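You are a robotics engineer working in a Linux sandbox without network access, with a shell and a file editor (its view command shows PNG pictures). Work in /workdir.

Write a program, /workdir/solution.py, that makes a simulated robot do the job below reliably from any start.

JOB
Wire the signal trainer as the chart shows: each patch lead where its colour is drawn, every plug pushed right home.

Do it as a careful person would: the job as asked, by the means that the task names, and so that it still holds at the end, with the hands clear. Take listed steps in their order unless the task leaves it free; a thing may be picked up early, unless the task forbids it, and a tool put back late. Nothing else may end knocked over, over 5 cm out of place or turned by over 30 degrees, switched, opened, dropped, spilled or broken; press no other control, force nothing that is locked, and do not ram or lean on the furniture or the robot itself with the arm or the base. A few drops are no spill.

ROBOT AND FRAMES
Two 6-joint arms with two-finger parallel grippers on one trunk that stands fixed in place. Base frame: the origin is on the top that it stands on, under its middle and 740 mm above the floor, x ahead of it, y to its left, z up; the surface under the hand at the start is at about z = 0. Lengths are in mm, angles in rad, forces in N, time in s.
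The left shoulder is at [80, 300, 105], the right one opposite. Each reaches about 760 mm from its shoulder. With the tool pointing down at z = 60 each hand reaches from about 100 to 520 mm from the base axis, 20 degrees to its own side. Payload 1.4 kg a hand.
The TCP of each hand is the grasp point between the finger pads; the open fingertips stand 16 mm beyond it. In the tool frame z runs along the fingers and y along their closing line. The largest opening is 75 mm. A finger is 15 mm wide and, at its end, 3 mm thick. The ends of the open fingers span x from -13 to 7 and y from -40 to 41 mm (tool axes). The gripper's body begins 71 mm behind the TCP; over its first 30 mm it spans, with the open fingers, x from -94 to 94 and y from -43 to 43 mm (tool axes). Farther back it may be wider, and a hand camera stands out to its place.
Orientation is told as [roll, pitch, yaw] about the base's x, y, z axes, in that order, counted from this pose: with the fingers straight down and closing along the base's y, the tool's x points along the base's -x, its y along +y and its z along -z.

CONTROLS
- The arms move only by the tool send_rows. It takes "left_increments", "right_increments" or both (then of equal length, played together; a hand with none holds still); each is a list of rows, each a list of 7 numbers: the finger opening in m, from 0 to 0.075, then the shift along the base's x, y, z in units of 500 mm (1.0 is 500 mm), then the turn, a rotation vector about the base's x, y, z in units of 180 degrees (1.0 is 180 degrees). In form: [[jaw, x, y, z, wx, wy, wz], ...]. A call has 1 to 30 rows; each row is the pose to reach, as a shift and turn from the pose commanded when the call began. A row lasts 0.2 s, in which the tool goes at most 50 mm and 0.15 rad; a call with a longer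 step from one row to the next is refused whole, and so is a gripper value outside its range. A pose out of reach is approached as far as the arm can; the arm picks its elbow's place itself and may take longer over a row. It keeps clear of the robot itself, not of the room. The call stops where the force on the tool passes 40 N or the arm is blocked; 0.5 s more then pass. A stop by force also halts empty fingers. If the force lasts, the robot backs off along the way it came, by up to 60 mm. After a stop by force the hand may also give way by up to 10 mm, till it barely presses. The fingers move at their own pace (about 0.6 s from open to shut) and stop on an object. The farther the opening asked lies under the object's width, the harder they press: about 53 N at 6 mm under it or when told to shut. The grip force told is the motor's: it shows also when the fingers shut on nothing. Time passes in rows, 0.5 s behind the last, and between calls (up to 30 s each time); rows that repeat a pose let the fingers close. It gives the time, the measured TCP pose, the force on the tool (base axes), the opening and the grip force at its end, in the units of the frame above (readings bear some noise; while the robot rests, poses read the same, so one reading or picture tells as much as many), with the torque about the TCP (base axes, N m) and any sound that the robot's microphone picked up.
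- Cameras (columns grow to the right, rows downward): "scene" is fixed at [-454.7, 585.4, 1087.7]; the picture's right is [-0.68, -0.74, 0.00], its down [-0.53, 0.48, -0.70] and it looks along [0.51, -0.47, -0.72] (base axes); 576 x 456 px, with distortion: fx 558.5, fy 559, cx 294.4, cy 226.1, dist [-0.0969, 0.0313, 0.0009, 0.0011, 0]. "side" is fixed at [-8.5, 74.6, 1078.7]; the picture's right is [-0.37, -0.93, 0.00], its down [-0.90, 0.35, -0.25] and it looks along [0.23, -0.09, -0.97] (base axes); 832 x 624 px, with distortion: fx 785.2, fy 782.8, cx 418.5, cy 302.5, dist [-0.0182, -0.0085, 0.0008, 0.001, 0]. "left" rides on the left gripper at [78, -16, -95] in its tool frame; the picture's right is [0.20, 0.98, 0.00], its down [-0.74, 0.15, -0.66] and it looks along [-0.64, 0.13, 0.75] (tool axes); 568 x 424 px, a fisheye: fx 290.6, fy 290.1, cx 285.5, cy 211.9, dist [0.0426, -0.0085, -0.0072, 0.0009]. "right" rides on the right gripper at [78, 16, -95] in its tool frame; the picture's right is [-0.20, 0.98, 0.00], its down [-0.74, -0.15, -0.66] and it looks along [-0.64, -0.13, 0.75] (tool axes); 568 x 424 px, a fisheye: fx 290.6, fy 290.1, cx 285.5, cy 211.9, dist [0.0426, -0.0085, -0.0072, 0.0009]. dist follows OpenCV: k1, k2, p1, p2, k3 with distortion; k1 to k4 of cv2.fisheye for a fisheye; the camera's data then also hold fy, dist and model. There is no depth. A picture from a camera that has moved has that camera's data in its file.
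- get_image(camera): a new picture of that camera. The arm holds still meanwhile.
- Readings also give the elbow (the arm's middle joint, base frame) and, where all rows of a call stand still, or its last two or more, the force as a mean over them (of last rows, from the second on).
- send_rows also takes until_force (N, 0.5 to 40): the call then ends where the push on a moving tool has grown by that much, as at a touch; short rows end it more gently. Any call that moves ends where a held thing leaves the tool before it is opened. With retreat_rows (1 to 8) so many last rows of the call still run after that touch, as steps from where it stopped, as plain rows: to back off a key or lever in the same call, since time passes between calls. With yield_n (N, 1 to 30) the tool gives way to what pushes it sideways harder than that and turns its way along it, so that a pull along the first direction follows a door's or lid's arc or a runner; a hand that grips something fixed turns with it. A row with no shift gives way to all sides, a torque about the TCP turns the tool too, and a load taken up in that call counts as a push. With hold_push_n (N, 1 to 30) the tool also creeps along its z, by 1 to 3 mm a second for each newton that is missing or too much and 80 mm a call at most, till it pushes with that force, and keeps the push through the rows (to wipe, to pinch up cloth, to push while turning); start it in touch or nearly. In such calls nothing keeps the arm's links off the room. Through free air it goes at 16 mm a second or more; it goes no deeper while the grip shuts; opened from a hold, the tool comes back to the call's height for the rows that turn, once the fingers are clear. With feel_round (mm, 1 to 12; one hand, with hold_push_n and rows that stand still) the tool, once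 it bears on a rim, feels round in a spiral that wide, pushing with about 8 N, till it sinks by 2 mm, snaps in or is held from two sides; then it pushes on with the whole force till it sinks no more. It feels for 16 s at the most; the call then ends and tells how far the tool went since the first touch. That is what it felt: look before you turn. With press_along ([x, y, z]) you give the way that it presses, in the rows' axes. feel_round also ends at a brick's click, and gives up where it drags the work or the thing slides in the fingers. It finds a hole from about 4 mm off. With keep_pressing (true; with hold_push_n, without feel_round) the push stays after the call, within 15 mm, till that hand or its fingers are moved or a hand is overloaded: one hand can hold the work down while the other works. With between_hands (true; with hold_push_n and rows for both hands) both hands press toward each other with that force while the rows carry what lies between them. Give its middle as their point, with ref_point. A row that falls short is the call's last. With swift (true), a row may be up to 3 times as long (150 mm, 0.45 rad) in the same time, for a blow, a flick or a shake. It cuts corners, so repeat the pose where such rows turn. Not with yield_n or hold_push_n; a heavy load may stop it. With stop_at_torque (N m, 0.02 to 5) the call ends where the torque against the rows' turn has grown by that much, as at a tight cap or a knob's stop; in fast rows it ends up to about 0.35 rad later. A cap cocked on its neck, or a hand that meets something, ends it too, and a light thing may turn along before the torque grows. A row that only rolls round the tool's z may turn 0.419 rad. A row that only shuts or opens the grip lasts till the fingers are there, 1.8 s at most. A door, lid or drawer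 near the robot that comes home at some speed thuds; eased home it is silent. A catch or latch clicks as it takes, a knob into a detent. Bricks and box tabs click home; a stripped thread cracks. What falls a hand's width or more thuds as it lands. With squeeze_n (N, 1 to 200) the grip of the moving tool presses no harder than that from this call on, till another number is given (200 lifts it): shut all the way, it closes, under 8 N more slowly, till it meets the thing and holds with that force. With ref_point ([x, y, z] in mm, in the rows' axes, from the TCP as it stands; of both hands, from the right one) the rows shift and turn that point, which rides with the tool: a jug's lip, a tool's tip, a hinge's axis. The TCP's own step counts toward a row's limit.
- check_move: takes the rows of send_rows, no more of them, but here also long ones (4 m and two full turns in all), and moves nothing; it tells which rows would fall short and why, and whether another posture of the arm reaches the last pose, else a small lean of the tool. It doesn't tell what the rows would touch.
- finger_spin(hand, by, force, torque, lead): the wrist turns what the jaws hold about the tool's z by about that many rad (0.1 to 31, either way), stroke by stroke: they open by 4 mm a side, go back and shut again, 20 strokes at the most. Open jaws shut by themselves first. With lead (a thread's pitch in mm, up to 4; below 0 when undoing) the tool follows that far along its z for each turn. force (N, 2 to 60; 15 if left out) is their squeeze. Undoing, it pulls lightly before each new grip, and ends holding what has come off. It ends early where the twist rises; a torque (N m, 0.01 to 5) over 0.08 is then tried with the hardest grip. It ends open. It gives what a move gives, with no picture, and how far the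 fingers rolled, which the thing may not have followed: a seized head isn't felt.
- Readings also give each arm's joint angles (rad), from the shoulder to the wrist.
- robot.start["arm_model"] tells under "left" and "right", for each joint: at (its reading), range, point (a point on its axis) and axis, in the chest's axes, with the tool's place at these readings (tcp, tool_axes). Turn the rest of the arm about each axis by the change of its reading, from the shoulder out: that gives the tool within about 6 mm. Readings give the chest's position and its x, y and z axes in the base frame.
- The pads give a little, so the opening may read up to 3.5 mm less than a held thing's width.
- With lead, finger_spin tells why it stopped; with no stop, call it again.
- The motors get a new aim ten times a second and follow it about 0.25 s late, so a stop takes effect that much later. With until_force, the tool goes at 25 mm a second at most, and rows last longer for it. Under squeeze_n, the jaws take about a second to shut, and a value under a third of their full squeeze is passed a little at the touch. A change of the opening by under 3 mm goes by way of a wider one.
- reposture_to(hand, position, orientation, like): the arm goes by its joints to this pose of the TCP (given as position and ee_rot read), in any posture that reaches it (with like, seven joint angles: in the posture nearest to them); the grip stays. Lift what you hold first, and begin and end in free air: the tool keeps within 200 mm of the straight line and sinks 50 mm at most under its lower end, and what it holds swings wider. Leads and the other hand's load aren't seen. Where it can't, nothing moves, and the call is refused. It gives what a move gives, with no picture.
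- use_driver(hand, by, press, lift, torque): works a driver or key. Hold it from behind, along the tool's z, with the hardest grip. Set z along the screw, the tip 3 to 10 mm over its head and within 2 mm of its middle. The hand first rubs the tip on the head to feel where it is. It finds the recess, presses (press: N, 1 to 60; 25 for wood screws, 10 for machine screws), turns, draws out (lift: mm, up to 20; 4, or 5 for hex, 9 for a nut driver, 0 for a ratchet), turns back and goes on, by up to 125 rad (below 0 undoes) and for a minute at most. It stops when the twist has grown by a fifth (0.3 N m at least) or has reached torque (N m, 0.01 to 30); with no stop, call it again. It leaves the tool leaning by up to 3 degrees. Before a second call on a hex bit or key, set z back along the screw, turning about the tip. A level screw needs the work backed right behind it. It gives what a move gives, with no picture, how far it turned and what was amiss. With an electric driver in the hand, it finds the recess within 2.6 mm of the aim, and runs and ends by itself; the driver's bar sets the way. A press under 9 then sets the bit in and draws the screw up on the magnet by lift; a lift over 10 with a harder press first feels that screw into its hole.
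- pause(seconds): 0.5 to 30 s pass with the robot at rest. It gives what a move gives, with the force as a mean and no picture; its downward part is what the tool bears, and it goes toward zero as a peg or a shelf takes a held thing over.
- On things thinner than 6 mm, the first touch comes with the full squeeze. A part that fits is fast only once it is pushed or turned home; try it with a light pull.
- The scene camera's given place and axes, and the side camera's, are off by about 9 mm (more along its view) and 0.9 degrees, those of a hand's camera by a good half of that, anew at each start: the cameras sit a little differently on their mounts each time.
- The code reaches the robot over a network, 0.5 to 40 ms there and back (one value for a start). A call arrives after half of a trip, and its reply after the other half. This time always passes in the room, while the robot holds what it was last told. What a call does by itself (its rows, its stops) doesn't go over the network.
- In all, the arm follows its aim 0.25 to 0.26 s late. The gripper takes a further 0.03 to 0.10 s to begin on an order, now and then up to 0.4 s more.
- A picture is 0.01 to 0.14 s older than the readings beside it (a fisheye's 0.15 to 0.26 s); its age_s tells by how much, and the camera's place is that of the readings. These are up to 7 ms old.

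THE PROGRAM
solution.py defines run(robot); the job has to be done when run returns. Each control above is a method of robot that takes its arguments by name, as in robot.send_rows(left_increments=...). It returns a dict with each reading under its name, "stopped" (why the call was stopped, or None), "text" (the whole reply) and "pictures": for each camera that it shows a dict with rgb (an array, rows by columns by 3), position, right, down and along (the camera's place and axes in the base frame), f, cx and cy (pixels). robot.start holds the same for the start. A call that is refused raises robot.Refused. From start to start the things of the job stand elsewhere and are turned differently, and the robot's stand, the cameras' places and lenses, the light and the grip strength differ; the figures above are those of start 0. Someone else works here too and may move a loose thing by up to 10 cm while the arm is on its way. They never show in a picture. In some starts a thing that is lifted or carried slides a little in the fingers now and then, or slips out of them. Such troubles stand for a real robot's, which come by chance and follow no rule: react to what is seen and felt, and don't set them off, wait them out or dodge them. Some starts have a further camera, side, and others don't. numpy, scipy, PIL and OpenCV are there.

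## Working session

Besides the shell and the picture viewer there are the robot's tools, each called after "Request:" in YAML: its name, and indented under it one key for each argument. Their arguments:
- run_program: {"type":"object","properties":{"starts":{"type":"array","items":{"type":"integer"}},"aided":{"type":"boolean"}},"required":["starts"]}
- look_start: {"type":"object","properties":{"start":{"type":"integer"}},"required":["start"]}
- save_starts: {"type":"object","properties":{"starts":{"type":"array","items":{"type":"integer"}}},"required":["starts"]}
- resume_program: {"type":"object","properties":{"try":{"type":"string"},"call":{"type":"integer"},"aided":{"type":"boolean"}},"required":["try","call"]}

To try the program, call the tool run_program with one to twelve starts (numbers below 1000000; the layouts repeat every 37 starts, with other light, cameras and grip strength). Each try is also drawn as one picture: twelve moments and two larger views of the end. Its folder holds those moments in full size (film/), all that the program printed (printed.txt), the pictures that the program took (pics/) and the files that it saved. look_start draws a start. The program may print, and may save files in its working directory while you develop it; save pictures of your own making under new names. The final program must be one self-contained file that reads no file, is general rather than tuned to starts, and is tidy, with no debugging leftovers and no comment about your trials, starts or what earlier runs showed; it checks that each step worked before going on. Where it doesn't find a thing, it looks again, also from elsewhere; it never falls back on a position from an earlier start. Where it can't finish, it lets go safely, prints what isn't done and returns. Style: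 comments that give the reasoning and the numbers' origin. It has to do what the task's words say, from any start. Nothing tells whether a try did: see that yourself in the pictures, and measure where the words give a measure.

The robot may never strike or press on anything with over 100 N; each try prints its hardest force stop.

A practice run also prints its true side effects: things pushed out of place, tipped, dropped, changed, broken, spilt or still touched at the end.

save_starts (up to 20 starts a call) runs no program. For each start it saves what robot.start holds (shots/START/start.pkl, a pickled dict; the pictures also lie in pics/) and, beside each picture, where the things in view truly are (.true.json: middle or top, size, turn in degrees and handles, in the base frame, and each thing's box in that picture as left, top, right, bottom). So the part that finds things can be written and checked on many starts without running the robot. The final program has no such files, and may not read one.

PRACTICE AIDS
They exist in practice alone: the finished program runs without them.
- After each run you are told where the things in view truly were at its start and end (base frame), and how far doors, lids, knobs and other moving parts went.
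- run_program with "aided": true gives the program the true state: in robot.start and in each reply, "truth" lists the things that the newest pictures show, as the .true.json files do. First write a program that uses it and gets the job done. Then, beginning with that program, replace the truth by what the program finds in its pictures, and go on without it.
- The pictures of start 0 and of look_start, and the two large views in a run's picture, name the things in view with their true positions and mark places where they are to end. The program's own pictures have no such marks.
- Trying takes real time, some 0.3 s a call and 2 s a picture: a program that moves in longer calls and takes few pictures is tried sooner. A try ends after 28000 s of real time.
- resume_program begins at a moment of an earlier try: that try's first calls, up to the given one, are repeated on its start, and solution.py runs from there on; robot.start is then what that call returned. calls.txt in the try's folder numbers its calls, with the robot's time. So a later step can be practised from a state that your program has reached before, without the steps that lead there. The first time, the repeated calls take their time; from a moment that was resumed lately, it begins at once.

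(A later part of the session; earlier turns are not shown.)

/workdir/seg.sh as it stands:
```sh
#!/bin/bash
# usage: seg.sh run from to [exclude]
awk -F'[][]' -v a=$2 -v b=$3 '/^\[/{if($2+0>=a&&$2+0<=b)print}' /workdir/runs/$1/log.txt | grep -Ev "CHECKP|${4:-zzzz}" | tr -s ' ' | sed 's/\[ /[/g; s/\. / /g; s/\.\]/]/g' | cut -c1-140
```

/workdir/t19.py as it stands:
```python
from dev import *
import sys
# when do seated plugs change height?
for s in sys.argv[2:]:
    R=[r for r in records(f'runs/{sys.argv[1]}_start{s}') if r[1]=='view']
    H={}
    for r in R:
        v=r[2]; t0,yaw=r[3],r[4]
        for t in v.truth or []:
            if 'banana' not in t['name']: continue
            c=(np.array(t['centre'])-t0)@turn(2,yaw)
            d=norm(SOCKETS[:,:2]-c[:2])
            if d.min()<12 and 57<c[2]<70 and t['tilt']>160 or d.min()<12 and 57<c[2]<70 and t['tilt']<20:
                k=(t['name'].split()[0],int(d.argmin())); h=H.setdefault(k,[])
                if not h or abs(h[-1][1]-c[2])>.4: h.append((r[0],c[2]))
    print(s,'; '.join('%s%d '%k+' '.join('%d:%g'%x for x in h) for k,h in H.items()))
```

Request:
run_program:
  starts: [0,1,5,6,12,14,15,17,20,22,23,26]
  aided: true

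```text
start 0: the program ran to its end; ended at 1906 s after 1341 calls; force stops 3, the hardest at 40 N; side effects: none; picture: runs/041_start0/film.png
truly, at the start (base frame, mm): red patch lead middle [176.0, 173.0, 3.0]; red banana plug middle [140.0, 76.0, 6.0], turned -105.0 degrees; red banana plug middle [179.0, 69.0, 6.0], turned -107.0 degrees; green patch lead middle [174.0, -263.0, 3.0]; green banana plug middle [128.0, -171.0, 6.0], turned -65.0 degrees; green banana plug middle [166.0, -160.0, 6.0], turned -74.0 degrees; yellow patch lead middle [316.0, 271.0, 3.0]; yellow banana plug middle [323.0, 168.0, 6.0], turned -59.0 degrees; yellow banana plug middle [362.0, 178.0, 6.0], turned -78.0 degrees; white patch lead middle [393.0, -386.0, 4.0]; white banana plug middle [339.0, -294.0, 6.0], turned -90.0 degrees; white banana plug middle [378.0, -286.0, 6.0], turned 125.0 degrees; blue patch lead middle [456.0, 305.0, 3.0]; blue banana plug middle [407.0, 214.0, 6.0], turned -110.0 degrees; blue banana plug middle [445.0, 202.0, 6.0], turned -102.0 degrees; black patch lead middle [447.0, -365.0, 4.0]
truly, at the end (base frame, mm): red patch lead middle [368.0, -9.0, 88.0]; red banana plug middle [371.0, 61.0, 60.0], turned 52.0 degrees; red banana plug middle [299.0, -39.0, 63.0], turned 163.0 degrees; green patch lead middle [327.0, -27.0, 86.0]; green banana plug middle [368.0, -9.0, 60.0], turned -88.0 degrees; green banana plug middle [297.0, -77.0, 60.0], turned 4.0 degrees; yellow patch lead middle [308.0, -13.0, 72.0]; yellow banana plug middle [304.0, 56.0, 60.0], turned 165.0 degrees; yellow banana plug middle [366.0, -44.0, 60.0], turned -170.0 degrees; white patch lead middle [289.0, -158.0, 96.0]; white banana plug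 middle [362.0, -114.0, 60.0], turned -162.0 degrees; white banana plug middle [294.0, -134.0, 60.0], turned -116.0 degrees; blue patch lead middle [311.0, -81.0, 76.0]; blue banana plug middle [302.0, 18.0, 60.0], turned 112.0 degrees; blue banana plug middle [360.0, -149.0, 60.0], turned 45.0 degrees; black patch lead middle [284.0, -174.0, 81.0]

start 1: the program ran to its end; ended at 1920 s after 1269 calls; force stops 0; side effects: none; picture: runs/041_start1/film.png
truly, at the start (base frame, mm): red patch lead middle [233.0, 291.0, 3.0]; red banana plug middle [213.0, 189.0, 6.0], turned -96.0 degrees; red banana plug middle [253.0, 189.0, 6.0], turned -98.0 degrees; green patch lead middle [181.0, -274.0, 3.0]; green banana plug middle [213.0, -176.0, 6.0], turned -110.0 degrees; green banana plug middle [248.0, -196.0, 6.0], turned -119.0 degrees; yellow patch lead middle [321.0, 248.0, 3.0]; yellow banana plug middle [301.0, 147.0, 6.0], turned -75.0 degrees; yellow banana plug middle [341.0, 147.0, 6.0], turned -93.0 degrees; white patch lead middle [303.0, -342.0, 3.0]; white banana plug middle [290.0, -240.0, 6.0], turned -84.0 degrees; white banana plug middle [330.0, -242.0, 6.0], turned -93.0 degrees; blue patch lead middle [408.0, 271.0, 3.0]; blue banana plug middle [389.0, 169.0, 6.0], turned -93.0 degrees; blue banana plug middle [429.0, 169.0, 6.0], turned -85.0 degrees; black patch lead middle [475.0, -384.0, 3.0]
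truly, at the end (base frame, mm): red patch lead middle [355.0, 6.0, 87.0]; red banana plug middle [350.0, -48.0, 60.0], turned -144.0 degrees; red banana plug middle [417.0, 56.0, 60.0], turned 152.0 degrees; green patch lead middle [356.0, -33.0, 86.0]; green banana plug middle [417.0, -14.0, 60.0], turned -91.0 degrees; green banana plug middle [350.0, -86.0, 60.0], turned 16.0 degrees; yellow patch lead middle [378.0, -28.0, 75.0]; yellow banana plug middle [417.0, -49.0, 60.0], turned -83.0 degrees; yellow banana plug middle [350.0, 47.0, 60.0], turned -177.0 degrees; white patch lead middle [358.0, -209.0, 51.0]; white banana plug middle [245.0, -225.0, 6.0], turned -90.0 degrees; white banana plug middle [350.0, -143.0, 60.0], turned 70.0 degrees; blue patch lead middle [372.0, -87.0, 82.0]; blue banana plug middle [350.0, 9.0, 60.0], turned 117.0 degrees; blue banana plug middle [417.0, -154.0, 60.0], turned 122.0 degrees; black patch lead middle [354.0, -145.0, 85.0]

start 5: the program ran to its end; ended at 1944 s after 1329 calls; force stops 0; side effects: none; picture: runs/041_start5/film.png
truly, at the start (base frame, mm): red patch lead middle [244.0, 260.0, 3.0]; red banana plug middle [254.0, 156.0, 6.0], turned -79.0 degrees; red banana plug middle [292.0, 168.0, 6.0], turned -81.0 degrees; green patch lead middle [271.0, -393.0, 3.0]; green banana plug middle [232.0, -297.0, 6.0], turned -69.0 degrees; green banana plug middle [271.0, -290.0, 6.0], turned -78.0 degrees; yellow patch lead middle [378.0, 253.0, 3.0]; yellow banana plug middle [345.0, 155.0, 6.0], turned -82.0 degrees; yellow banana plug middle [385.0, 149.0, 6.0], turned -101.0 degrees; white patch lead middle [402.0, -358.0, 3.0]; white banana plug middle [342.0, -274.0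, 6.0], turned -72.0 degrees; white banana plug middle [379.0, -257.0, 6.0], turned -93.0 degrees; blue patch lead middle [445.0, 270.0, 3.0]; blue banana plug middle [422.0, 170.0, 6.0], turned -95.0 degrees; blue banana plug middle [462.0, 169.0, 6.0], turned -87.0 degrees; black patch lead middle [426.0, -401.0, 4.0]
truly, at the end (base frame, mm): red patch lead middle [278.0, 72.0, 42.0]; red banana plug middle [257.0, 104.0, 9.0], turned -114.0 degrees; red banana plug middle [222.0, 32.0, 6.0], turned 44.0 degrees; green patch lead middle [347.0, -21.0, 81.0]; green banana plug middle [396.0, 8.0, 60.0], turned -89.0 degrees; green banana plug middle [344.0, -75.0, 60.0], turned 3.0 degrees; yellow patch lead middle [328.0, -20.0, 84.0]; yellow banana plug middle [318.0, 55.0, 60.0], turned -172.0 degrees; yellow banana plug middle [403.0, -26.0, 60.0], turned -145.0 degrees; white patch lead middle [401.0, -358.0, 3.0]; white banana plug middle [342.0, -274.0, 6.0], turned -64.0 degrees; white banana plug middle [379.0, -257.0, 6.0], turned -74.0 degrees; blue patch lead middle [400.0, -60.0, 111.0]; blue banana plug middle [326.0, 18.0, 60.0], turned 125.0 degrees; blue banana plug middle [424.0, -129.0, 60.0], turned 16.0 degrees; black patch lead middle [386.0, -214.0, 51.0]

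start 6: the program ran to its end; ended at 1946 s after 1224 calls; force stops 0; side effects: none; picture: runs/041_start6/film.png
truly, at the start (base frame, mm): red patch lead middle [262.0, 274.0, 3.0]; red banana plug middle [219.0, 179.0, 6.0], turned -113.0 degrees; red banana plug middle [258.0, 171.0, 6.0], turned -118.0 degrees; green patch lead middle [152.0, -238.0, 3.0]; green banana plug middle [133.0, -136.0, 6.0], turned -81.0 degrees; green banana plug middle [173.0, -137.0, 6.0], turned -90.0 degrees; yellow patch lead middle [319.0, 282.0, 4.0]; yellow banana plug middle [324.0, 179.0, 6.0], turned -170.0 degrees; yellow banana plug middle [363.0, 188.0, 6.0], turned -157.0 degrees; white patch lead middle [356.0, -402.0, 3.0]; white banana plug middle [341.0, -300.0, 6.0], turned -83.0 degrees; white banana plug middle [381.0, -302.0, 6.0], turned -93.0 degrees; blue patch lead middle [411.0, 299.0, 3.0]; blue banana plug middle [398.0, 197.0, 6.0], turned -89.0 degrees; blue banana plug middle [438.0, 200.0, 6.0], turned -81.0 degrees; black patch lead middle [437.0, -354.0, 3.0]
truly, at the end (base frame, mm): red patch lead middle [299.0, 16.0, 86.0]; red banana plug middle [296.0, -34.0, 60.0], turned 178.0 degrees; red banana plug middle [373.0, 62.0, 60.0], turned 145.0 degrees; green patch lead middle [308.0, -22.0, 80.0]; green banana plug middle [366.0, -8.0, 60.0], turned 173.0 degrees; green banana plug middle [292.0, -72.0, 60.0], turned -11.0 degrees; yellow patch lead middle [297.0, -18.0, 78.0]; yellow banana plug middle [306.0, 60.0, 60.0], turned 157.0 degrees; yellow banana plug middle [362.0, -43.0, 60.0], turned -165.0 degrees; white patch lead middle [303.0, -168.0, 74.0]; white banana plug middle [355.0, -112.0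, 60.0], turned 60.0 degrees; white banana plug middle [339.0, -274.0, 18.0], turned -109.0 degrees; blue patch lead middle [357.0, -59.0, 101.0]; blue banana plug middle [287.0, 31.0, 66.0], turned 119.0 degrees; blue banana plug middle [351.0, -147.0, 60.0], turned 50.0 degrees; black patch lead middle [291.0, -137.0, 82.0]

start 12: the program ran to its end; ended at 1897 s after 1218 calls; force stops 0; side effects: none; picture: runs/041_start12/film.png
truly, at the start (base frame, mm): red patch lead middle [242.0, -52.0, 3.0]; red banana plug middle [225.0, -154.0, 6.0], turned -94.0 degrees; red banana plug middle [265.0, -153.0, 6.0], turned -96.0 degrees; green patch lead middle [329.0, -673.0, 3.0]; green banana plug middle [258.0, -599.0, 6.0], turned 1.0 degrees; green banana plug middle [291.0, -576.0, 6.0], turned 13.0 degrees; yellow patch lead middle [312.0, -51.0, 3.0]; yellow banana plug middle [299.0, -153.0, 6.0], turned -71.0 degrees; yellow banana plug middle [339.0, -151.0, 6.0], turned -90.0 degrees; white patch lead middle [367.0, -692.0, 3.0]; white banana plug middle [336.0, -594.0, 6.0], turned 96.0 degrees; white banana plug middle [376.0, -589.0, 6.0], turned -73.0 degrees; blue patch lead middle [449.0, -22.0, 3.0]; blue banana plug middle [424.0, -122.0, 6.0], turned -96.0 degrees; blue banana plug middle [464.0, -124.0, 6.0], turned -88.0 degrees; black patch lead middle [501.0, -615.0, 3.0]
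truly, at the end (base frame, mm): red patch lead middle [370.0, -310.0, 118.0]; red banana plug middle [302.0, -331.0, 60.0], turned -152.0 degrees; red banana plug middle [370.0, -229.0, 60.0], turned 10.0 degrees; green patch lead middle [370.0, -353.0, 81.0]; green banana plug middle [370.0, -299.0, 60.0], turned 2.0 degrees; green banana plug middle [302.0, -370.0, 60.0], turned 158.0 degrees; yellow patch lead middle [336.0, -273.0, 129.0]; yellow banana plug middle [303.0, -236.0, 60.0], turned -56.0 degrees; yellow banana plug middle [369.0, -333.0, 60.0], turned -152.0 degrees; white patch lead middle [364.0, -424.0, 74.0]; white banana plug middle [369.0, -404.0, 60.0], turned 161.0 degrees; white banana plug middle [301.0, -426.0, 60.0], turned 152.0 degrees; blue patch lead middle [316.0, -367.0, 81.0]; blue banana plug middle [303.0, -275.0, 60.0], turned 60.0 degrees; blue banana plug middle [368.0, -439.0, 60.0], turned -22.0 degrees; black patch lead middle [327.0, -495.0, 65.0]
All leads are plugged in as the chart shows.

start 14: the program ran to its end; ended at 1576 s after 1051 calls; force stops 1, the hardest at 40 N; side effects: none; picture: runs/041_start14/film.png
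truly, at the start (base frame, mm): red patch lead middle [248.0, -72.0, 3.0]; red banana plug middle [260.0, -175.0, 6.0], turned -78.0 degrees; red banana plug middle [298.0, -163.0, 6.0], turned -80.0 degrees; green patch lead middle [265.0, -726.0, 3.0]; green banana plug middle [277.0, -624.0, 6.0], turned -98.0 degrees; green banana plug middle [315.0, -636.0, 6.0], turned -107.0 degrees; yellow patch lead middle [394.0, -70.0, 3.0]; yellow banana plug middle [364.0, -169.0, 6.0], turned -80.0 degrees; yellow banana plug middle [403.0, -173.0, 6.0], turned -99.0 degrees; white patch lead middle [384.0, -706.0, 3.0]; white banana plug middle [368.0, -604.0, 6.0], turned -83.0 degrees; white banana plug middle [408.0, -605.0, 6.0], turned -92.0 degrees; blue patch lead middle [498.0, -94.0, 3.0]; blue banana plug middle [464.0, -191.0, 6.0], turned -101.0 degrees; blue banana plug middle [503.0, -197.0, 6.0], turned -93.0 degrees; black patch lead middle [473.0, -725.0, 3.0]
truly, at the end (base frame, mm): red patch lead middle [329.0, -308.0, 75.0]; red banana plug middle [313.0, -385.0, 60.0], turned -151.0 degrees; red banana plug middle [364.0, -273.0, 60.0], turned 8.0 degrees; green patch lead middle [385.0, -379.0, 82.0]; green banana plug middle [318.0, -423.0, 60.0], turned 154.0 degrees; green banana plug middle [374.0, -343.0, 60.0], turned 122.0 degrees; yellow patch lead middle [360.0, -309.0, 79.0]; yellow banana plug middle [299.0, -291.0, 60.0], turned -49.0 degrees; yellow banana plug middle [379.0, -377.0, 60.0], turned -149.0 degrees; white patch lead middle [338.0, -462.0, 149.0]; white banana plug middle [326.0, -479.0, 60.0], turned 86.0 degrees; white banana plug middle [389.0, -446.0, 60.0], turned -103.0 degrees; blue patch lead middle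 [323.0, -407.0, 101.0]; blue banana plug middle [304.0, -329.0, 62.0], turned 65.0 degrees; blue banana plug middle [394.0, -481.0, 60.0], turned -102.0 degrees; black patch lead middle [403.0, -560.0, 100.0]
All leads are plugged in as the chart shows.

start 15: the program ran to its end; ended at 1515 s after 1012 calls; force stops 0; side effects: none; picture: runs/041_start15/film.png
truly, at the start (base frame, mm): red patch lead middle [140.0, -41.0, 3.0]; red banana plug middle [125.0, -143.0, 6.0], turned -93.0 degrees; red banana plug middle [165.0, -141.0, 6.0], turned -95.0 degrees; green patch lead middle [153.0, -671.0, 3.0]; green banana plug middle [202.0, -580.0, 6.0], turned -120.0 degrees; green banana plug middle [233.0, -605.0, 6.0], turned -129.0 degrees; yellow patch lead middle [314.0, -3.0, 3.0]; yellow banana plug middle [284.0, -102.0, 6.0], turned -80.0 degrees; yellow banana plug middle [324.0, -107.0, 6.0], turned -99.0 degrees; white patch lead middle [313.0, -626.0, 3.0]; white banana plug middle [295.0, -527.0, 6.0], turned -85.0 degrees; white banana plug middle [335.0, -524.0, 6.0], turned -89.0 degrees; blue patch lead middle [387.0, -29.0, 3.0]; blue banana plug middle [366.0, -130.0, 6.0], turned -94.0 degrees; blue banana plug middle [406.0, -130.0, 6.0], turned -86.0 degrees; black patch lead middle [350.0, -707.0, 3.0]
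truly, at the end (base frame, mm): red patch lead middle [305.0, -291.0, 83.0]; red banana plug middle [230.0, -315.0, 60.0], turned -139.0 degrees; red banana plug middle [298.0, -212.0, 60.0], turned 21.0 degrees; green patch lead middle [248.0, -355.0, 105.0]; green banana plug middle [229.0, -353.0, 60.0], turned 142.0 degrees; green banana plug middle [297.0, -282.0, 60.0], turned 9.0 degrees; yellow patch lead middle [296.0, -235.0, 80.0]; yellow banana plug middle [231.0, -220.0, 60.0], turned 22.0 degrees; yellow banana plug middle [297.0, -317.0, 60.0], turned 111.0 degrees; white patch lead middle [267.0, -459.0, 102.0]; white banana plug middle [229.0, -410.0, 60.0], turned 112.0 degrees; white banana plug middle [296.0, -387.0, 60.0], turned 102.0 degrees; blue patch lead middle [294.0, -322.0, 92.0]; blue banana plug middle [230.0, -258.0, 60.0], turned 61.0 degrees; blue banana plug middle [296.0, -422.0, 60.0], turned -101.0 degrees; black patch lead middle [293.0, -481.0, 59.0]
All leads are plugged in as the chart shows.

start 17: the program ran to its end; ended at 1923 s after 1247 calls; force stops 1, the hardest at 40 N; side effects: none; picture: runs/041_start17/film.png
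truly, at the start (base frame, mm): red patch lead middle [288.0, -74.0, 3.0]; red banana plug middle [302.0, -177.0, 6.0], turned -76.0 degrees; red banana plug middle [340.0, -164.0, 6.0], turned -78.0 degrees; green patch lead middle [220.0, -688.0, 3.0]; green banana plug middle [254.0, -590.0, 6.0], turned -110.0 degrees; green banana plug middle [288.0, -610.0, 6.0], turned -119.0 degrees; yellow patch lead middle [425.0, -86.0, 3.0]; yellow banana plug middle [396.0, -185.0, 6.0], turned -80.0 degrees; yellow banana plug middle [436.0, -189.0, 6.0], turned -98.0 degrees; white patch lead middle [397.0, -753.0, 3.0]; white banana plug middle [362.0, -655.0, 6.0], turned -72.0 degrees; white banana plug middle [401.0, -650.0, 6.0], turned -81.0 degrees; blue patch lead middle [520.0, -107.0, 3.0]; blue banana plug middle [479.0, -202.0, 6.0], turned -106.0 degrees; blue banana plug middle [518.0, -210.0, 6.0], turned -97.0 degrees; black patch lead middle [495.0, -748.0, 3.0]
truly, at the end (base frame, mm): red patch lead middle [447.0, -364.0, 113.0]; red banana plug middle [377.0, -380.0, 60.0], turned -158.0 degrees; red banana plug middle [446.0, -278.0, 60.0], turned -2.0 degrees; green patch lead middle [382.0, -363.0, 82.0]; green banana plug middle [376.0, -418.0, 60.0], turned 145.0 degrees; green banana plug middle [445.0, -348.0, 60.0], turned 78.0 degrees; yellow patch lead middle [396.0, -362.0, 78.0]; yellow banana plug middle [379.0, -285.0, 60.0], turned -62.0 degrees; yellow banana plug middle [444.0, -383.0, 60.0], turned -2.0 degrees; white patch lead middle [396.0, -496.0, 99.0]; white banana plug middle [374.0, -474.0, 60.0], turned 120.0 degrees; white banana plug middle [442.0, -453.0, 60.0], turned -43.0 degrees; blue patch lead middle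 [392.0, -410.0, 96.0]; blue banana plug middle [378.0, -323.0, 60.0], turned -52.0 degrees; blue banana plug middle [441.0, -488.0, 60.0], turned -21.0 degrees; black patch lead middle [437.0, -496.0, 103.0]

start 20: the program ran to its end; ended at 1589 s after 1097 calls; force stops 1, the hardest at 40 N; side effects: none; picture: runs/041_start20/film.png
truly, at the start (base frame, mm): red patch lead middle [264.0, -166.0, 3.0]; red banana plug middle [245.0, -268.0, 6.0], turned -95.0 degrees; red banana plug middle [285.0, -268.0, 6.0], turned -97.0 degrees; green patch lead middle [172.0, -594.0, 3.0]; green banana plug middle [161.0, -491.0, 6.0], turned -86.0 degrees; green banana plug middle [201.0, -495.0, 6.0], turned -95.0 degrees; yellow patch lead middle [417.0, -32.0, 3.0]; yellow banana plug middle [382.0, -129.0, 6.0], turned -84.0 degrees; yellow banana plug middle [421.0, -136.0, 6.0], turned -102.0 degrees; white patch lead middle [342.0, -649.0, 3.0]; white banana plug middle [365.0, -548.0, 6.0], turned -105.0 degrees; white banana plug middle [401.0, -564.0, 6.0], turned -114.0 degrees; blue patch lead middle [495.0, -24.0, 3.0]; blue banana plug middle [467.0, -123.0, 6.0], turned -98.0 degrees; blue banana plug middle [507.0, -126.0, 6.0], turned -90.0 degrees; black patch lead middle [512.0, -691.0, 3.0]
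truly, at the end (base frame, mm): red patch lead middle [476.0, -290.0, 101.0]; red banana plug middle [465.0, -218.0, 60.0], turned 2.0 degrees; red banana plug middle [390.0, -315.0, 60.0], turned 6.0 degrees; green patch lead middle [448.0, -322.0, 78.0]; green banana plug middle [460.0, -287.0, 60.0], turned 4.0 degrees; green banana plug middle [387.0, -353.0, 60.0], turned 155.0 degrees; yellow patch lead middle [464.0, -267.0, 83.0]; yellow banana plug middle [457.0, -322.0, 61.0], turned -134.0 degrees; yellow banana plug middle [398.0, -221.0, 60.0], turned -59.0 degrees; white patch lead middle [433.0, -403.0, 153.0]; white banana plug middle [382.0, -410.0, 61.0], turned 113.0 degrees; white banana plug middle [451.0, -392.0, 60.0], turned 57.0 degrees; blue patch lead middle [437.0, -348.0, 97.0]; blue banana plug middle [395.0, -259.0, 61.0], turned 69.0 degrees; blue banana plug middle [449.0, -427.0, 60.0], turned -17.0 degrees; black patch lead middle [411.0, -440.0, 72.0]
All leads are plugged in as the chart shows.

start 22: the program ran to its end; ended at 1297 s after 841 calls; force stops 0; side effects: none; picture: runs/041_start22/film.png
truly, at the start (base frame, mm): red patch lead middle [301.0, 289.0, 3.0]; red banana plug middle [249.0, 199.0, 6.0], turned -115.0 degrees; red banana plug middle [286.0, 186.0, 6.0], turned -117.0 degrees; green patch lead middle [253.0, -357.0, 3.0]; green banana plug middle [236.0, -255.0, 6.0], turned -83.0 degrees; green banana plug middle [276.0, -257.0, 6.0], turned -92.0 degrees; yellow patch lead middle [446.0, 174.0, 4.0]; yellow banana plug middle [422.0, 74.0, 6.0], turned -76.0 degrees; yellow banana plug middle [462.0, 74.0, 6.0], turned -91.0 degrees; white patch lead middle [354.0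, -380.0, 4.0]; white banana plug middle [321.0, -279.0, 6.0], turned -128.0 degrees; white banana plug middle [355.0, -281.0, 6.0], turned 142.0 degrees; blue patch lead middle [534.0, 264.0, 3.0]; blue banana plug middle [461.0, 191.0, 6.0], turned -127.0 degrees; blue banana plug middle [494.0, 169.0, 6.0], turned -119.0 degrees; black patch lead middle [403.0, -368.0, 4.0]
truly, at the end (base frame, mm): red patch lead middle [254.0, 31.0, 78.0]; red banana plug middle [260.0, -38.0, 60.0], turned -157.0 degrees; red banana plug middle [313.0, 74.0, 60.0], turned 144.0 degrees; green patch lead middle [277.0, -43.0, 79.0]; green banana plug middle [322.0, 4.0, 60.0], turned -71.0 degrees; green banana plug middle [265.0, -76.0, 60.0], turned 0.0 degrees; yellow patch lead middle [257.0, -4.0, 104.0]; yellow banana plug middle [327.0, -30.0, 60.0], turned 112.0 degrees; yellow banana plug middle [247.0, 56.0, 60.0], turned 175.0 degrees; white patch lead middle [306.0, -173.0, 105.0]; white banana plug middle [273.0, -132.0, 60.0], turned 70.0 degrees; white banana plug middle [336.0, -100.0, 60.0], turned -12.0 degrees; blue patch lead middle [302.0, -49.0, 80.0]; blue banana plug middle [253.0, 18.0, 60.0], turned -92.0 degrees; blue banana plug middle [341.0, -134.0, 60.0], turned 174.0 degrees; black patch lead middle [264.0, -146.0, 72.0]
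All leads are plugged in as the chart shows.

start 23: the program ran to its end; ended at 1696 s after 1114 calls; force stops 0; side effects: none; picture: runs/041_start23/film.png
truly, at the start (base frame, mm): red patch lead middle [154.0, 212.0, 3.0]; red banana plug middle [178.0, 111.0, 6.0], turned -71.0 degrees; red banana plug middle [215.0, 128.0, 6.0], turned -73.0 degrees; green patch lead middle [202.0, -370.0, 3.0]; green banana plug middle [243.0, -274.0, 6.0], turned -115.0 degrees; green banana plug middle [276.0, -297.0, 6.0], turned -124.0 degrees; yellow patch lead middle [298.0, 281.0, 3.0]; yellow banana plug middle [324.0, 181.0, 6.0], turned -49.0 degrees; yellow banana plug middle [360.0, 198.0, 6.0], turned -68.0 degrees; white patch lead middle [376.0, -394.0, 3.0]; white banana plug middle [343.0, -296.0, 6.0], turned -73.0 degrees; white banana plug middle [383.0, -291.0, 6.0], turned -82.0 degrees; blue patch lead middle [431.0, 240.0, 3.0]; blue banana plug middle [415.0, 138.0, 6.0], turned -91.0 degrees; blue banana plug middle [455.0, 140.0, 6.0], turned -82.0 degrees; black patch lead middle [437.0, -354.0, 3.0]
truly, at the end (base frame, mm): red patch lead middle [298.0, 22.0, 81.0]; red banana plug middle [352.0, 61.0, 60.0], turned 92.0 degrees; red banana plug middle [288.0, -44.0, 60.0], turned -10.0 degrees; green patch lead middle [293.0, -26.0, 71.0]; green banana plug middle [289.0, -81.0, 60.0], turned -10.0 degrees; green banana plug middle [354.0, -9.0, 60.0], turned -69.0 degrees; yellow patch lead middle [294.0, -24.0, 78.0]; yellow banana plug middle [286.0, 51.0, 60.0], turned 171.0 degrees; yellow banana plug middle [355.0, -43.0, 60.0], turned -168.0 degrees; white patch lead middle [320.0, -184.0, 103.0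]; white banana plug middle [290.0, -139.0, 60.0], turned 65.0 degrees; white banana plug middle [356.0, -114.0, 60.0], turned -27.0 degrees; blue patch lead middle [346.0, -60.0, 102.0]; blue banana plug middle [287.0, 13.0, 60.0], turned 123.0 degrees; blue banana plug middle [357.0, -149.0, 60.0], turned 29.0 degrees; black patch lead middle [293.0, -136.0, 81.0]
All leads are plugged in as the chart shows.

start 26: the program ran to its end; ended at 1289 s after 898 calls; force stops 0; side effects: none; picture: runs/041_start26/film.png
truly, at the start (base frame, mm): red patch lead middle [235.0, -23.0, 3.0]; red banana plug middle [204.0, -122.0, 6.0], turned -102.0 degrees; red banana plug middle [244.0, -127.0, 6.0], turned -104.0 degrees; green patch lead middle [197.0, -677.0, 3.0]; green banana plug middle [221.0, -576.0, 6.0], turned -105.0 degrees; green banana plug middle [257.0, -593.0, 6.0], turned -114.0 degrees; yellow patch lead middle [311.0, -35.0, 3.0]; yellow banana plug middle [301.0, -138.0, 6.0], turned -69.0 degrees; yellow banana plug middle [340.0, -135.0, 6.0], turned -88.0 degrees; white patch lead middle [357.0, -667.0, 3.0]; white banana plug middle [343.0, -564.0, 6.0], turned -84.0 degrees; white banana plug middle [383.0, -567.0, 6.0], turned -93.0 degrees; blue patch lead middle [431.0, -49.0, 3.0]; blue banana plug middle [395.0, -146.0, 6.0], turned -103.0 degrees; blue banana plug middle [434.0, -152.0, 6.0], turned -95.0 degrees; black patch lead middle [457.0, -578.0, 3.0]
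truly, at the end (base frame, mm): red patch lead middle [302.0, -264.0, 73.0]; red banana plug middle [274.0, -337.0, 60.0], turned -156.0 degrees; red banana plug middle [345.0, -235.0, 60.0], turned 12.0 degrees; green patch lead middle [305.0, -363.0, 118.0]; green banana plug middle [273.0, -375.0, 60.0], turned 151.0 degrees; green banana plug middle [342.0, -305.0, 60.0], turned -177.0 degrees; yellow patch lead middle [343.0, -263.0, 77.0]; yellow banana plug middle [277.0, -242.0, 60.0], turned 22.0 degrees; yellow banana plug middle [341.0, -340.0, 60.0], turned -171.0 degrees; white patch lead middle [288.0, -468.0, 77.0]; white banana plug middle [271.0, -432.0, 60.0], turned 119.0 degrees; white banana plug middle [339.0, -410.0, 60.0], turned -26.0 degrees; blue patch lead middle [337.0, -348.0, 87.0]; blue banana plug middle [276.0, -280.0, 60.0], turned -18.0 degrees; blue banana plug middle [338.0, -445.0, 60.0], turned -123.0 degrees; black patch lead middle [314.0, -477.0, 85.0]
All leads are plugged in as the chart shows.
```

```bash
cd /workdir && python3 sm.py 041 2>&1 | cut -c1-1200
```

```text
0: gre11R@49✓ gre2R@98✓ yel8L@157.✓ yel3L@210..✓ red10L@279✓ red0L@341✓ blu9L@395✓ blu6R@456 SNAG@469 !heldup SNAG@482+21 FORCE@561 SNAG@561+3 FORCE@572 SNAG@572+9 FORCE@604 SNAG@604+0 blu6R@637✓ bla7R@700✓ bla13R@747 !grip bla13R@788.✓ whi12R@862✓ whi5R@915 !grip MV@945 !missed MV@975 whi5R@990.✓ EXAM@1144 RESEAT 10 POP st✓ RESEAT 6 POP st✓ EXAM@1280 RESEAT 10 POP st✓ RESEAT 12 POP st✓ CAP 12
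1: gre11R@53.✓ gre2R@112.✓ yel8L@173.✓ MV@291 yel3L@308..✓ red0L@394..✓ red10L@476✓ blu9L@537... st... st..✓ blu6R@691 SNAG@704 !heldup SNAG@716+62 blu6R@947. !? blu6R@1029✓ bla7R@1094✓ bla13R@1142✓ whi12R@1194✓ whi5R@1247 !slip CAP 11
5: gre11R@49.✓ gre2R@110.✓ yel8L@176✓ yel3L@219✓ red0L@266.✓ red10L@325 !noturn MV@478 red10L@494. st. st. st. st... st. st !nogo red10R@847 MV@912 red10R@985... st !turned REHANG red EXAM@1080 POP !? red10L@1128 !slip blu9L@1161✓ MV@1207 blu6R@1238✓ bla7R@1289✓ CAP 7
6: gre11R@56... st.✓ gre2R@163.✓ yel8L@243✓ yel3L@287✓ red0L@337.✓ red10L@393.. st.. st✓ blu9L@529.✓ blu6R@607 !taut blu6R@661 !slip blu6R@731 !grip REHANG blue EXAM@791 POP✓ !? MV@825 blu6R@839.✓ bla7R@907.✓ bla13R@963.✓ whi5R@1019✓ MV@1075 whi12R@1089... st... st... st !nogo CAP 11
12: gre11R@27✓ gre2R@89... st.✓ yel8R@194✓ yel3R@239.✓ red0R@314✓ red10R@363✓ blu9R@414✓ blu6R@463✓ bla7R@545.✓ PROUD black 7 POP st✓ bla13R@615✓ whi5R@680 SNAG@683+1 !heldup MV@732 whi5R@750... st... st... st !nogo MV@901 whi5R@918✓ whi12R@991 !grip MV@1095 whi12R@1111✓ EXAM@1215 DONE 12 t 1892.0
14: gre11R@28✓ gre2R@105 !grip MV@145 gre2R@164 !slip MV@227 gre2R@243✓ yel8R@291✓ yel3R@341.✓ red0R@403✓ red10R@449✓ blu9R@501. FORCE@552✓= blu6R@566✓ bla7R@622 !grip MV@663 bla7R@689..✓ bla13R@755✓ whi12R@806✓ whi5R@850✓ EXAM@948 RESEAT 9 POP st✓ EXAM@1049 DONE 12 t 1573.1
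15: gre11R@29✓ gre2R@78✓ yel8R@129✓ yel3R@181..✓ red0R@268... st.✓ red10R@367✓ blu9R@421✓ blu6R@473.✓ bla7R@541✓ bla13R@591✓ whi12R@644✓ whi5R@694✓ EXAM@824 RESEAT 0 POP st✓ RESEAT 13 POP st..✓ EXAM@1010 DONE 12 t 1510.8
17: gre11R@28✓ gre2R@77✓ yel8R@164✓ MV@209 yel3R@225.✓ red0R@287✓ red10R@334✓ blu9R@386 !down blu9R@412 !down blu9R@451 !noturn blu9R@539 SNAG@566 !heldup MV@593 blu9R@608✓ blu6R@673✓ MV@730 bla13R@746.✓ bla7R@801 SNAG@807+0.✓ FORCE@876 SNAG@876+0 whi12R@893✓ whi5R@941... st... st... st !nogo MV@1114 SNAG@1129+0 whi5R@1147... st.✓ CAP 12
20: gre11R@26✓ gre2R@76.✓ yel8R@150✓ yel3R@197 !grip MV@233 yel3R@248. st✓ red10R@347✓ red0R@408✓ blu9R@456✓ blu6R@501 SNAG@532 !heldup SNAG@542 blu6R@565✓ bla7R@620.✓ bla13R@728 !grip FORCE@750 SNAG@750+2 MV@787 bla13R@804.✓ whi12R@862✓ whi5R@907✓ EXAM@999 RESEAT 3 POP st.✓ EXAM@1094 DONE 12 t 1584.9
22: gre11R@50✓ MV@109 SNAG@125 !heldup gre2R@146✓ yel3L@199✓ MV@250 yel8L@266✓ red0L@325✓ red10L@384✓ blu9L@436.✓ blu6L@503✓ bla7R@563.✓ bla13R@624.✓ whi12R@684.✓ whi5R@743✓ EXAM@836 DONE 12 t 1290.7
23: gre11R@55✓ gre2R@104.✓ yel8L@173✓ yel3L@219✓ red0L@271... st... st !turned SNAG@376+0 red0L@393✓ red10R@452.. st. st✓ blu9L@607..✓ PROUD blue 9 POP st✓ MV@701 blu6R@743 !noway blu6R@759.✓ bla7R@819.✓ bla13R@877 bla13R@887.✓ whi12R@944✓ whi5R@991.✓ EXAM@1108 DONE 12 t 1687.7
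26: gre11R@29✓ gre2R@87✓ yel8R@155✓ yel3R@199✓ red0R@249✓ red10R@296✓ blu9R@349.✓ PROUD blue 9 POP st✓ blu6R@422.✓ bla7R@487✓ bla13R@534✓ whi12R@598✓ whi5R@642✓ EXAM@771 RESEAT 0 POP st..✓ PROUD red 0 POP st✓ EXAM@895 DONE 12 t 1285.1
{'heldup': 6, 'grip': 8, 'missed': 1, '?': 3, 'slip': 4, 'noturn': 2, 'nogo': 4, 'turned': 2, 'taut': 1, 'down': 2, 'noway': 1}
```

```bash
cd /workdir && python3 t46.py 041 | cut -c1-260; python3 t19.py 041 0 1 5 6 12 14 15 17 20 22 23 26 | sed -E 's/[a-z]+[0-9]+ [0-9]+:60(;|$)//g' | tr -s ' '; grep -h EXAMINED runs/041_start{14,20,0}/log.txt | tr -d ' '
```

```text
0 yellow8@157 |4>4 |10✓>16
0 yellow3@210 |4>4 |1>2 |1>10✓>>18
0 black13@788 |2>3 |7>13✓
0 white5@990 |-2>-2 |4>11✓
1 green11@53 |3>4 |4>12✓
1 green2@112 |-2>-1 |5>12✓
1 yellow8@173 |2>3 |2>10✓
1 yellow3@308 |2>3 |3>3 |2>11✓
1 red0@394 |3>5 |4>4 |0>10>>15 z64 s2✓
1 blue9@537 |4>5 |2>3 |1>2 |3>4 |0>1 |2>2 |1>1 |2>2 |10>10✓>>19
1 blue6@947 |20>27>>30 z61 s29 !gave way @1002
5 green11@49 |3>4 |5>12✓
5 green2@110 |1>2 |6>12✓
5 red0@266 |3>4 |6>12✓
5 red10@494 |10>12>>18 z62 s3>>18 z62 |6>11>>17 z62 s3>>18 z62 |11>13>>17 z64 s4>>18 z63 |6>11>>16 z63 s3>>16 z63 |2>2 |2>2 |5>10>>16 z62 s3>>16 z62 |5>11>>16 z63 s4>>17 z62 !did not g@748
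5 red10@985 |1>1 |2>2 |1>1 !turned in@1043
6 green11@56 |3>4 |2>2 |2>2 |2>3 |2>10>>17 z64 s1✓
6 green2@163 |3>4 |2>10>>16 z63 s2✓
6 red0@337 |4>5 |5>12✓
6 red10@393 |4>4 |6>10>>16 z64 s4>>17 z64 |1>2 |6>10>>15 z64 s4>>15 z65 |11>14✓
6 blue9@529 |2>2 |7>12✓>>20
6 blue6@839 |4>5 |5>12✓
6 black7@907 |5>6 |3>9✓
6 black13@963 |5>6 |6>12✓
6 white12@1089 |5>5 |1>1 |2>2 |1>1 |1>1 |1>2 |1>2 |1>1 |1>2 !did not g@1212
12 green2@89 |3>4 |2>3 |1>1 |1>1 |6>10>>14 z64 s2✓
12 yellow3@239 |3>4 |6>12✓
12 black7@545 |10>12✓P |6>12✓
12 white5@750 |2>3 |1>2 |1>2 |1>2 |1>2 |2>3 |-0>1 |1>1 |1>2 !did not g@878
14 yellow3@341 |4>4 |7>12✓
14 black7@689 |4>6 |1>2 |7>12✓
15 yellow3@181 |4>4 |3>3 |6>10>>15 z66 s2✓
15 red0@268 |-1>-0 |0>1 |1>2 |0>1 |4>10>>14 z66 s1✓
15 blue6@473 |1>2 |7>14✓
15 13@856 |-4>-6 |1>2 |6>10>>14 z? s3✓
17 yellow3@225 |1>1 |2>10✓
17 black13@746 |4>5 |9>12✓
17 black7@801 |6>6 |10>11✓
17 white5@941 |1>2 |2>2 |3>4 |2>2 |1>3 |1>1 |1>2 |-1>-0 |1>2 !did not g@1070
17 white5@1147 |-2>-2 |2>3 |1>1 |1>1 |2>5>>12 z66 s3✓>>18
20 green2@76 |5>6 |3>10>>16 z64 s2✓
20 yellow3@248 |6>11>>17 z64 s2>>19 z63 |9>13>>20 z62 s2✓>>22
20 black7@620 |6>6 |3>12✓
20 black13@804 |5>6 |6>12✓
20 3@999 |3>4 |5>10>>16 z64 s2✓>>20
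22 green11@50 |7>12✓ ! arm was @128
22 blue9@436 |2>3 |7>12✓
22 black7@563 |4>5 |8>13✓
22 black13@624 |4>4 |7>11✓>>19
22 white12@684 |4>4 |9>13✓
23 green2@104 |4>4 |2>12✓
23 red0@271 |6>7 |3>3 |2>3 |-0>-0 |3>3 |1>1 !turned in@365
23 red10@452 |2>3 |10>12>>16 z64 s2>>17 z63 |5>10>>16 z64 s2>>16 z64 |7>11>>16 z64 s2✓
23 blue9@607 |3>4 |2>10✓P |10>12✓
23 blue6@759 |5>6 |8>11✓
23 black7@819 |4>5 |2>10✓
23 black13@887 |6>6 |9>12✓
23 white5@991 |5>6 |2>10✓
26 blue9@349 |8>9✓>>18P |6>12✓
26 blue6@422 |-0>0 |8>12✓
26 0@771 |2>3 |7>12✓P |6>12✓>>20
0 red10 331:61 333:62 433:63 1168:60 1170:61 1308:63; 
1 red0 454:64 465:60; red10 517:61 527:60; blue6 1073:64 1083:60; 
5 red10 537:62 603:64 616:63 694:62 728:63 741:62; 
6 green11 139:64; blue9 823:66
12 green2 173:64 184:60; white5 961:63 971:60; 
14 blue9 555:62 744:63 977:61 979:62; 
15 red0 357:60 359:61 462:62 852:60; 
17 white5 1230:66 1243:60
20 green2 128:64 139:60; yellow3 290:64 303:63 323:62 336:61 338:62 840:63 1040:64 1053:60 1055:61; blue9 491:60 557:61; white12 897:60 899:61; 
22 red0 364:64 374:60; 
23 red10 507:64 520:63 545:64 592:60; blue9 654:61 656:62 677:60; 
26 red0 286:60 288:62 543:63 812:60 814:62 835:60; blue9 390:61 392:62 411:60; white5 690:66 702:60
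[948]==EXAMINED13{2:([8,10,4,1,8,1,8,0],[]),11:([10,10,3,9,9,4,4,5,0,10,10],[0.75,0.25,0.25,0.25]),3:([10,8,7,10,8,6,3,10],[0.0,0.25]),8:([10,10,10,10,10,10,10,10,10],[0.0,0.5,0.25,0.25]),0:([6,5,9,10,8,9,9,9,9],[0.25]),10:([3,3,10,10,4,10,10,10,0,6,10],[0.5,0.25]),6:([10,10,10,10,1,10,10],[0.5,0.75,0.25,0.5]),9:([9,9,1,9,9,9,8,4,0,7],[1.75,2.25,1.75,1.75,1.75,4.0]),7:([8,10,10,10,6,10],[0.5,1.0,6.25]),13:([10,10,0,6,10,10,1,10,5],[0.5,0.5,0.5]),5:([9,5,6,5,0,4,10],[0.75,6.0,0.25]),12:([10,9,8,8,9,10,2,0,9,5],[1.75,1.5,1.25,1.25,1.0])}
[1049]==EXAMINED16{2:([9,10,1,8,9,7,7,0,7,10,1],[]),11:([10,10,2,10,4,10,10,5,10,10,6,0,5],[0.75,0.75,0.25,0.5,0.25,1.0]),3:([10,7,4,2,7,10,7,10,5,4],[]),8:([10,10,10,10,10,0,10,10,0,10,10],[0.0,0.75,0.5,0.25,0.5]),0:([7,4,8,6,10,10,9,10,5,10,9,9],[]),10:([4,2,10,10,10,9,7,5,10,9,10,8,0,10],[0.5]),6:([10,5,10,10,10,1,10,9,10,10],[0.25,0.25]),9:([9,10,8,10,9,8,10,10,9,10,0,9],[1.25,1.5,1.0,0.5,1.25,0.75,0.5,1.0]),7:([9,10,4,10,1,6,10,10],[1.25,0.75]),13:([10,10,0,9,10,10,10,10,4,1,10],[0.75,0.5,1.0]),5:([9,2,1,5,9,1,8,10,4],[0.5,0.25]),12:([10,10,8,8,9,9,10,2,9,5,0,8],[1.5,1.5,1.25,1.0,1.25,1.0])}
[999]==EXAMINED10{2:([2,10,10,4,6,8,10,10],[0.5,0.25]),11:([10,10,10,10,10,10,0,10],[0.5,0.5,0.25,0.25,0.25]),3:([9,5,9,10,5,10,5],[2.5,2.75,2.5]),8:([10,10,1,10,10,9,10],[0.0,0.5,0.25]),0:([5,10,9,3,10,8,9,8,8],[0.75,0.5]),10:([7,9,10,10,10,10,10,6,10],[0.75,0.5]),6:([10,10,10,10,10,7,10],[0.0,0.0,0.5]),9:([10,9,10,9,10,10,9,10,9],[0.75,1.25,0.75]),7:([10,10,10,10,4,10],[-0.5,0.5]),13:([10,10,9,9,10,10,0,10],[0.5,0.0,0.0]),5:([10,9,8,6,4,8,7,7],[0.25,1.25,1.0]),12:([9,9,4,8,8,8,4,9],[0.25,0.25,0.5,0.25])}
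[1094]==EXAMINED9{2:([2,9,10,4,9,1,10],[0.25,0.5]),11:([10,10,10,0,10,10,10,10],[0.25,0.25,0.0,0.25,0.0]),3:([5,3,10,10,9,8,10,3],[0.75,1.25,2.0]),8:([10,10,7,10,9],[0.5,0.25]),0:([9,10,9,6,10,10,9,10],[0.5,0.0]),10:([5,9,10,10,9,10,10,7,10],[0.25,0.25,0.25]),6:([10,7,10,8,10,10,10,10],[-0.5,0.5,0.25,0.5,0.25]),9:([10,10,10,10,10,10,9,10],[0.75,1.0,1.0,0.25]),7:([10,10,6,10,10,10],[0.0,0.25]),13:([10,10,10,0,10,10,6,9],[0.75,0.5,0.0,0.75,0.0]),5:([10,10,7,8,4,8,10,9],[1.0,5.25,0.75,0.75]),12:([9,9,7,6,8,8,8,9],[0.25,0.25,0.5,0.25,0.5])}
[1144]==EXAMINED18{2:([6,2,10,1,1,10,0,10,4,2,10,7,5,0,1,0],[0.75]),11:([6,9,1,5,3,9,6,9,8,2,9,8,3],[1.0,1.25,1.0,0.75,-0.5,0.75,1.5]),3:([10,5,9,10,10,10,10,10,10,1,5,10,10,8,10,10],[4.0,0.5]),8:([1,10,10,1,10,9,7,10,10,10,10,3,3,10,4,8],[0.75,0.25,0.5,0.0]),0:([9,10,9,6,10,10,3,10,10,0,10,0,2],[]),10:([6,7,10,0,9,4,8,3,7,10,8,6,3,9,4,5],[2.25,2.5,2.5]),6:([10,10,4,10,10,5,7,10,9,8,5],[1.5,1.0,0.75,1.5,1.75]),9:([4,10,10,0,10,10,0,10,3,10,10,9,9,10,0,10],[0.75,0.75,0.25,0.5,0.5,1.0]),7:([8,6,10,10,1,2,4,10,10,10],[0.5]),13:([5,10,10,3,10,10,10,10,5],[1.25,1.25,1.25,1.0]),5:([7,4,5,9,1,2,3,5,5,8,5,5],[1.25,1.0,1.25,1.25]),12:([8,3,0,6,6,1,1,6,3,3],[1.25,2.25])}
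[1280]==EXAMINED19{2:([9,0,0,10,10,1,2,0,7,4,10,0,0,10,0,4,0],[1.25]),11:([10,9,7,1,6,2,1,2,8,9,2,9,3,7],[0.25,0.75,0.75,-0.25,0.0,0.5]),3:([10,10,10,6,10,10,6,10,10,10,10,10,8,10,9],[0.75,4.5]),8:([3,8,10,10,0,10,10,6,6,10,7,10,10,10,2,10],[0.5,0.5,0.5]),0:([10,10,9,10,2,10,9,10,4,10,10,10,6,1],[]),10:([9,6,2,0,8,6,8,4,7,7,5,2,7,8,9,4],[1.5,2.0,1.0]),6:([8,10,9,1,7,2,7,4,4,7,2,7,8],[-0.25,1.25,0.25,1.0,0.75]),9:([8,0,10,10,2,10,9,0,9,9,1,10,10,10,4,10],[0.75,0.5,0.5,0.5,1.0]),7:([10,5,3,10,2,10,10,7,4,5,10,2],[]),13:([10,10,5,2,10,10,10,10,10],[1.5,0.5,0.5,0.75,1.0,0.5,1.0]),5:([7,0,0,3,0,2,7,7,4,10,5,7,1,4,7,5],[1.5,0.25,1.0]),12:([0,0,3,3,0,2,5,1,1,4,3,5,3],[2.0,1.5,1.0])}
```

```bash
cd /workdir && cat t46.py | head -40; ./seg.sh 041_start14 540 562 travel; ./seg.sh 041_start26 276 290 travel
```

```text
import glob,re,sys,numpy as np
# each peck: depth, depth after press, sway, outcome
for d in sorted(glob.glob(f'runs/{sys.argv[1]}_start*'),key=lambda d:int(d.split('start')[1])):
    if sys.argv[2:] and d.split('start')[1] not in sys.argv[2:]: continue
    o=''
    for l in open(d+'/log.txt'):
        m=re.match(r'\[(\d+)\] *(.*)',l)
        if not m: continue
        n,t=m.groups(); V=[np.array(x.split(),float) for x in re.findall(r'\[([-\d\. ]+)\]',t)]
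        if t.startswith('== PLAN') or t.startswith('== RESEAT'):
            if o.count('|')>1 or '!' in o and '|' in o: print(o)
            o=d.split('start')[1]+' '+''.join(t.split()[2:4])+'@'+n
        elif t.startswith('peck'): o+=' |%.0f'%-V[0][2]
        elif t.startswith('press 10'): o+='>%.0f'%-V[0][2]
        elif t.startswith('press 20'): o+='>>%.0f'%-V[0][2]
        elif t.startswith('sway'): o+=' s%.0f'%float(t.split()[1])
        elif t.startswith('STUCK'): z=re.findall(r'float64\(([\d\.]+)\)',t); o+=' z%s'%(z[0][:-2] if z else '?')
        elif t.startswith('heard snap'): o+='✓'
        elif t.startswith('== PROUD'): o+='P'
        elif t.startswith('SETBACK') and '!' not in o: o+=' !'+t[17:26]+'@'+n
    if o.count('|')>1 or '!' in o and '|' in o: print(o)
[542] hover [-1.8 0.6 -0.4] side 235.67 wound, spare [-11.6 275 ]
[543] held [-0.8 0.1 18.4] 24 -> [-1.9 0.2 19 ] 27 sc 45 far 51@21 w 10.9 truth [-2.9 2.4 20.4] 26
[543] sight 9 tip-hole [-3.8 0.5 19.3] mouth-kin [1.7 -0.2 0.2]
[549] peck 0.11 [-1.1 0.3 -6.3] [-3 2 1.9]
[550] press 10 [-2 -0.2 -11.8] [2.1 -1.5 12.1] 
[551] press 12 [-2.7 0.2 -14.5] [1.9 -1.6 17.3] 
[552] STOP stopped in row 3 (right hand): the force on the tool passed its limit at 40 N (t
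[552] heard snap
[552] press 14 [-2 0.3 -14.3] [-0.7 0.8 2.9] snap
[553] press 16 [-3.7 -0.4 -17.4] [-0.3 -1.1 21.7] snap
[555] HOME grip [-0.5 1 21.5] 27 side -3 tip err [-1.5 0.7 -2.4]
[557] rises 9:1.0/90
[557] == SEATED blue 9
[559] plans right P 1.9/3.2 right M 1.5/4.1
[280] peck 0.27 [1.4 -0 -8.3] [-1.8 0.5 2.4]
[281] press 10 [0.9 -0 -12.5] [0 1.9 12.3] 
[282] press 12 [0.7 -0 -14.9] [0.9 0.5 16.1] 
[283] heard snap
[283] press 14 [0.3 0.4 -16.8] [-1.3 0.2 17.9] snap
[284] press 16 [-0 -0.4 -18.1] [-0.6 0.7 19.8] snap
[286] HOME grip [-2.3 -0.3 18.9] 16 side 0 tip err [-1 0.2 -0.1]
[288] rises 0:1.5/21
[288] == SEATED red 0
[290] plans right P 0.6/1.6
```

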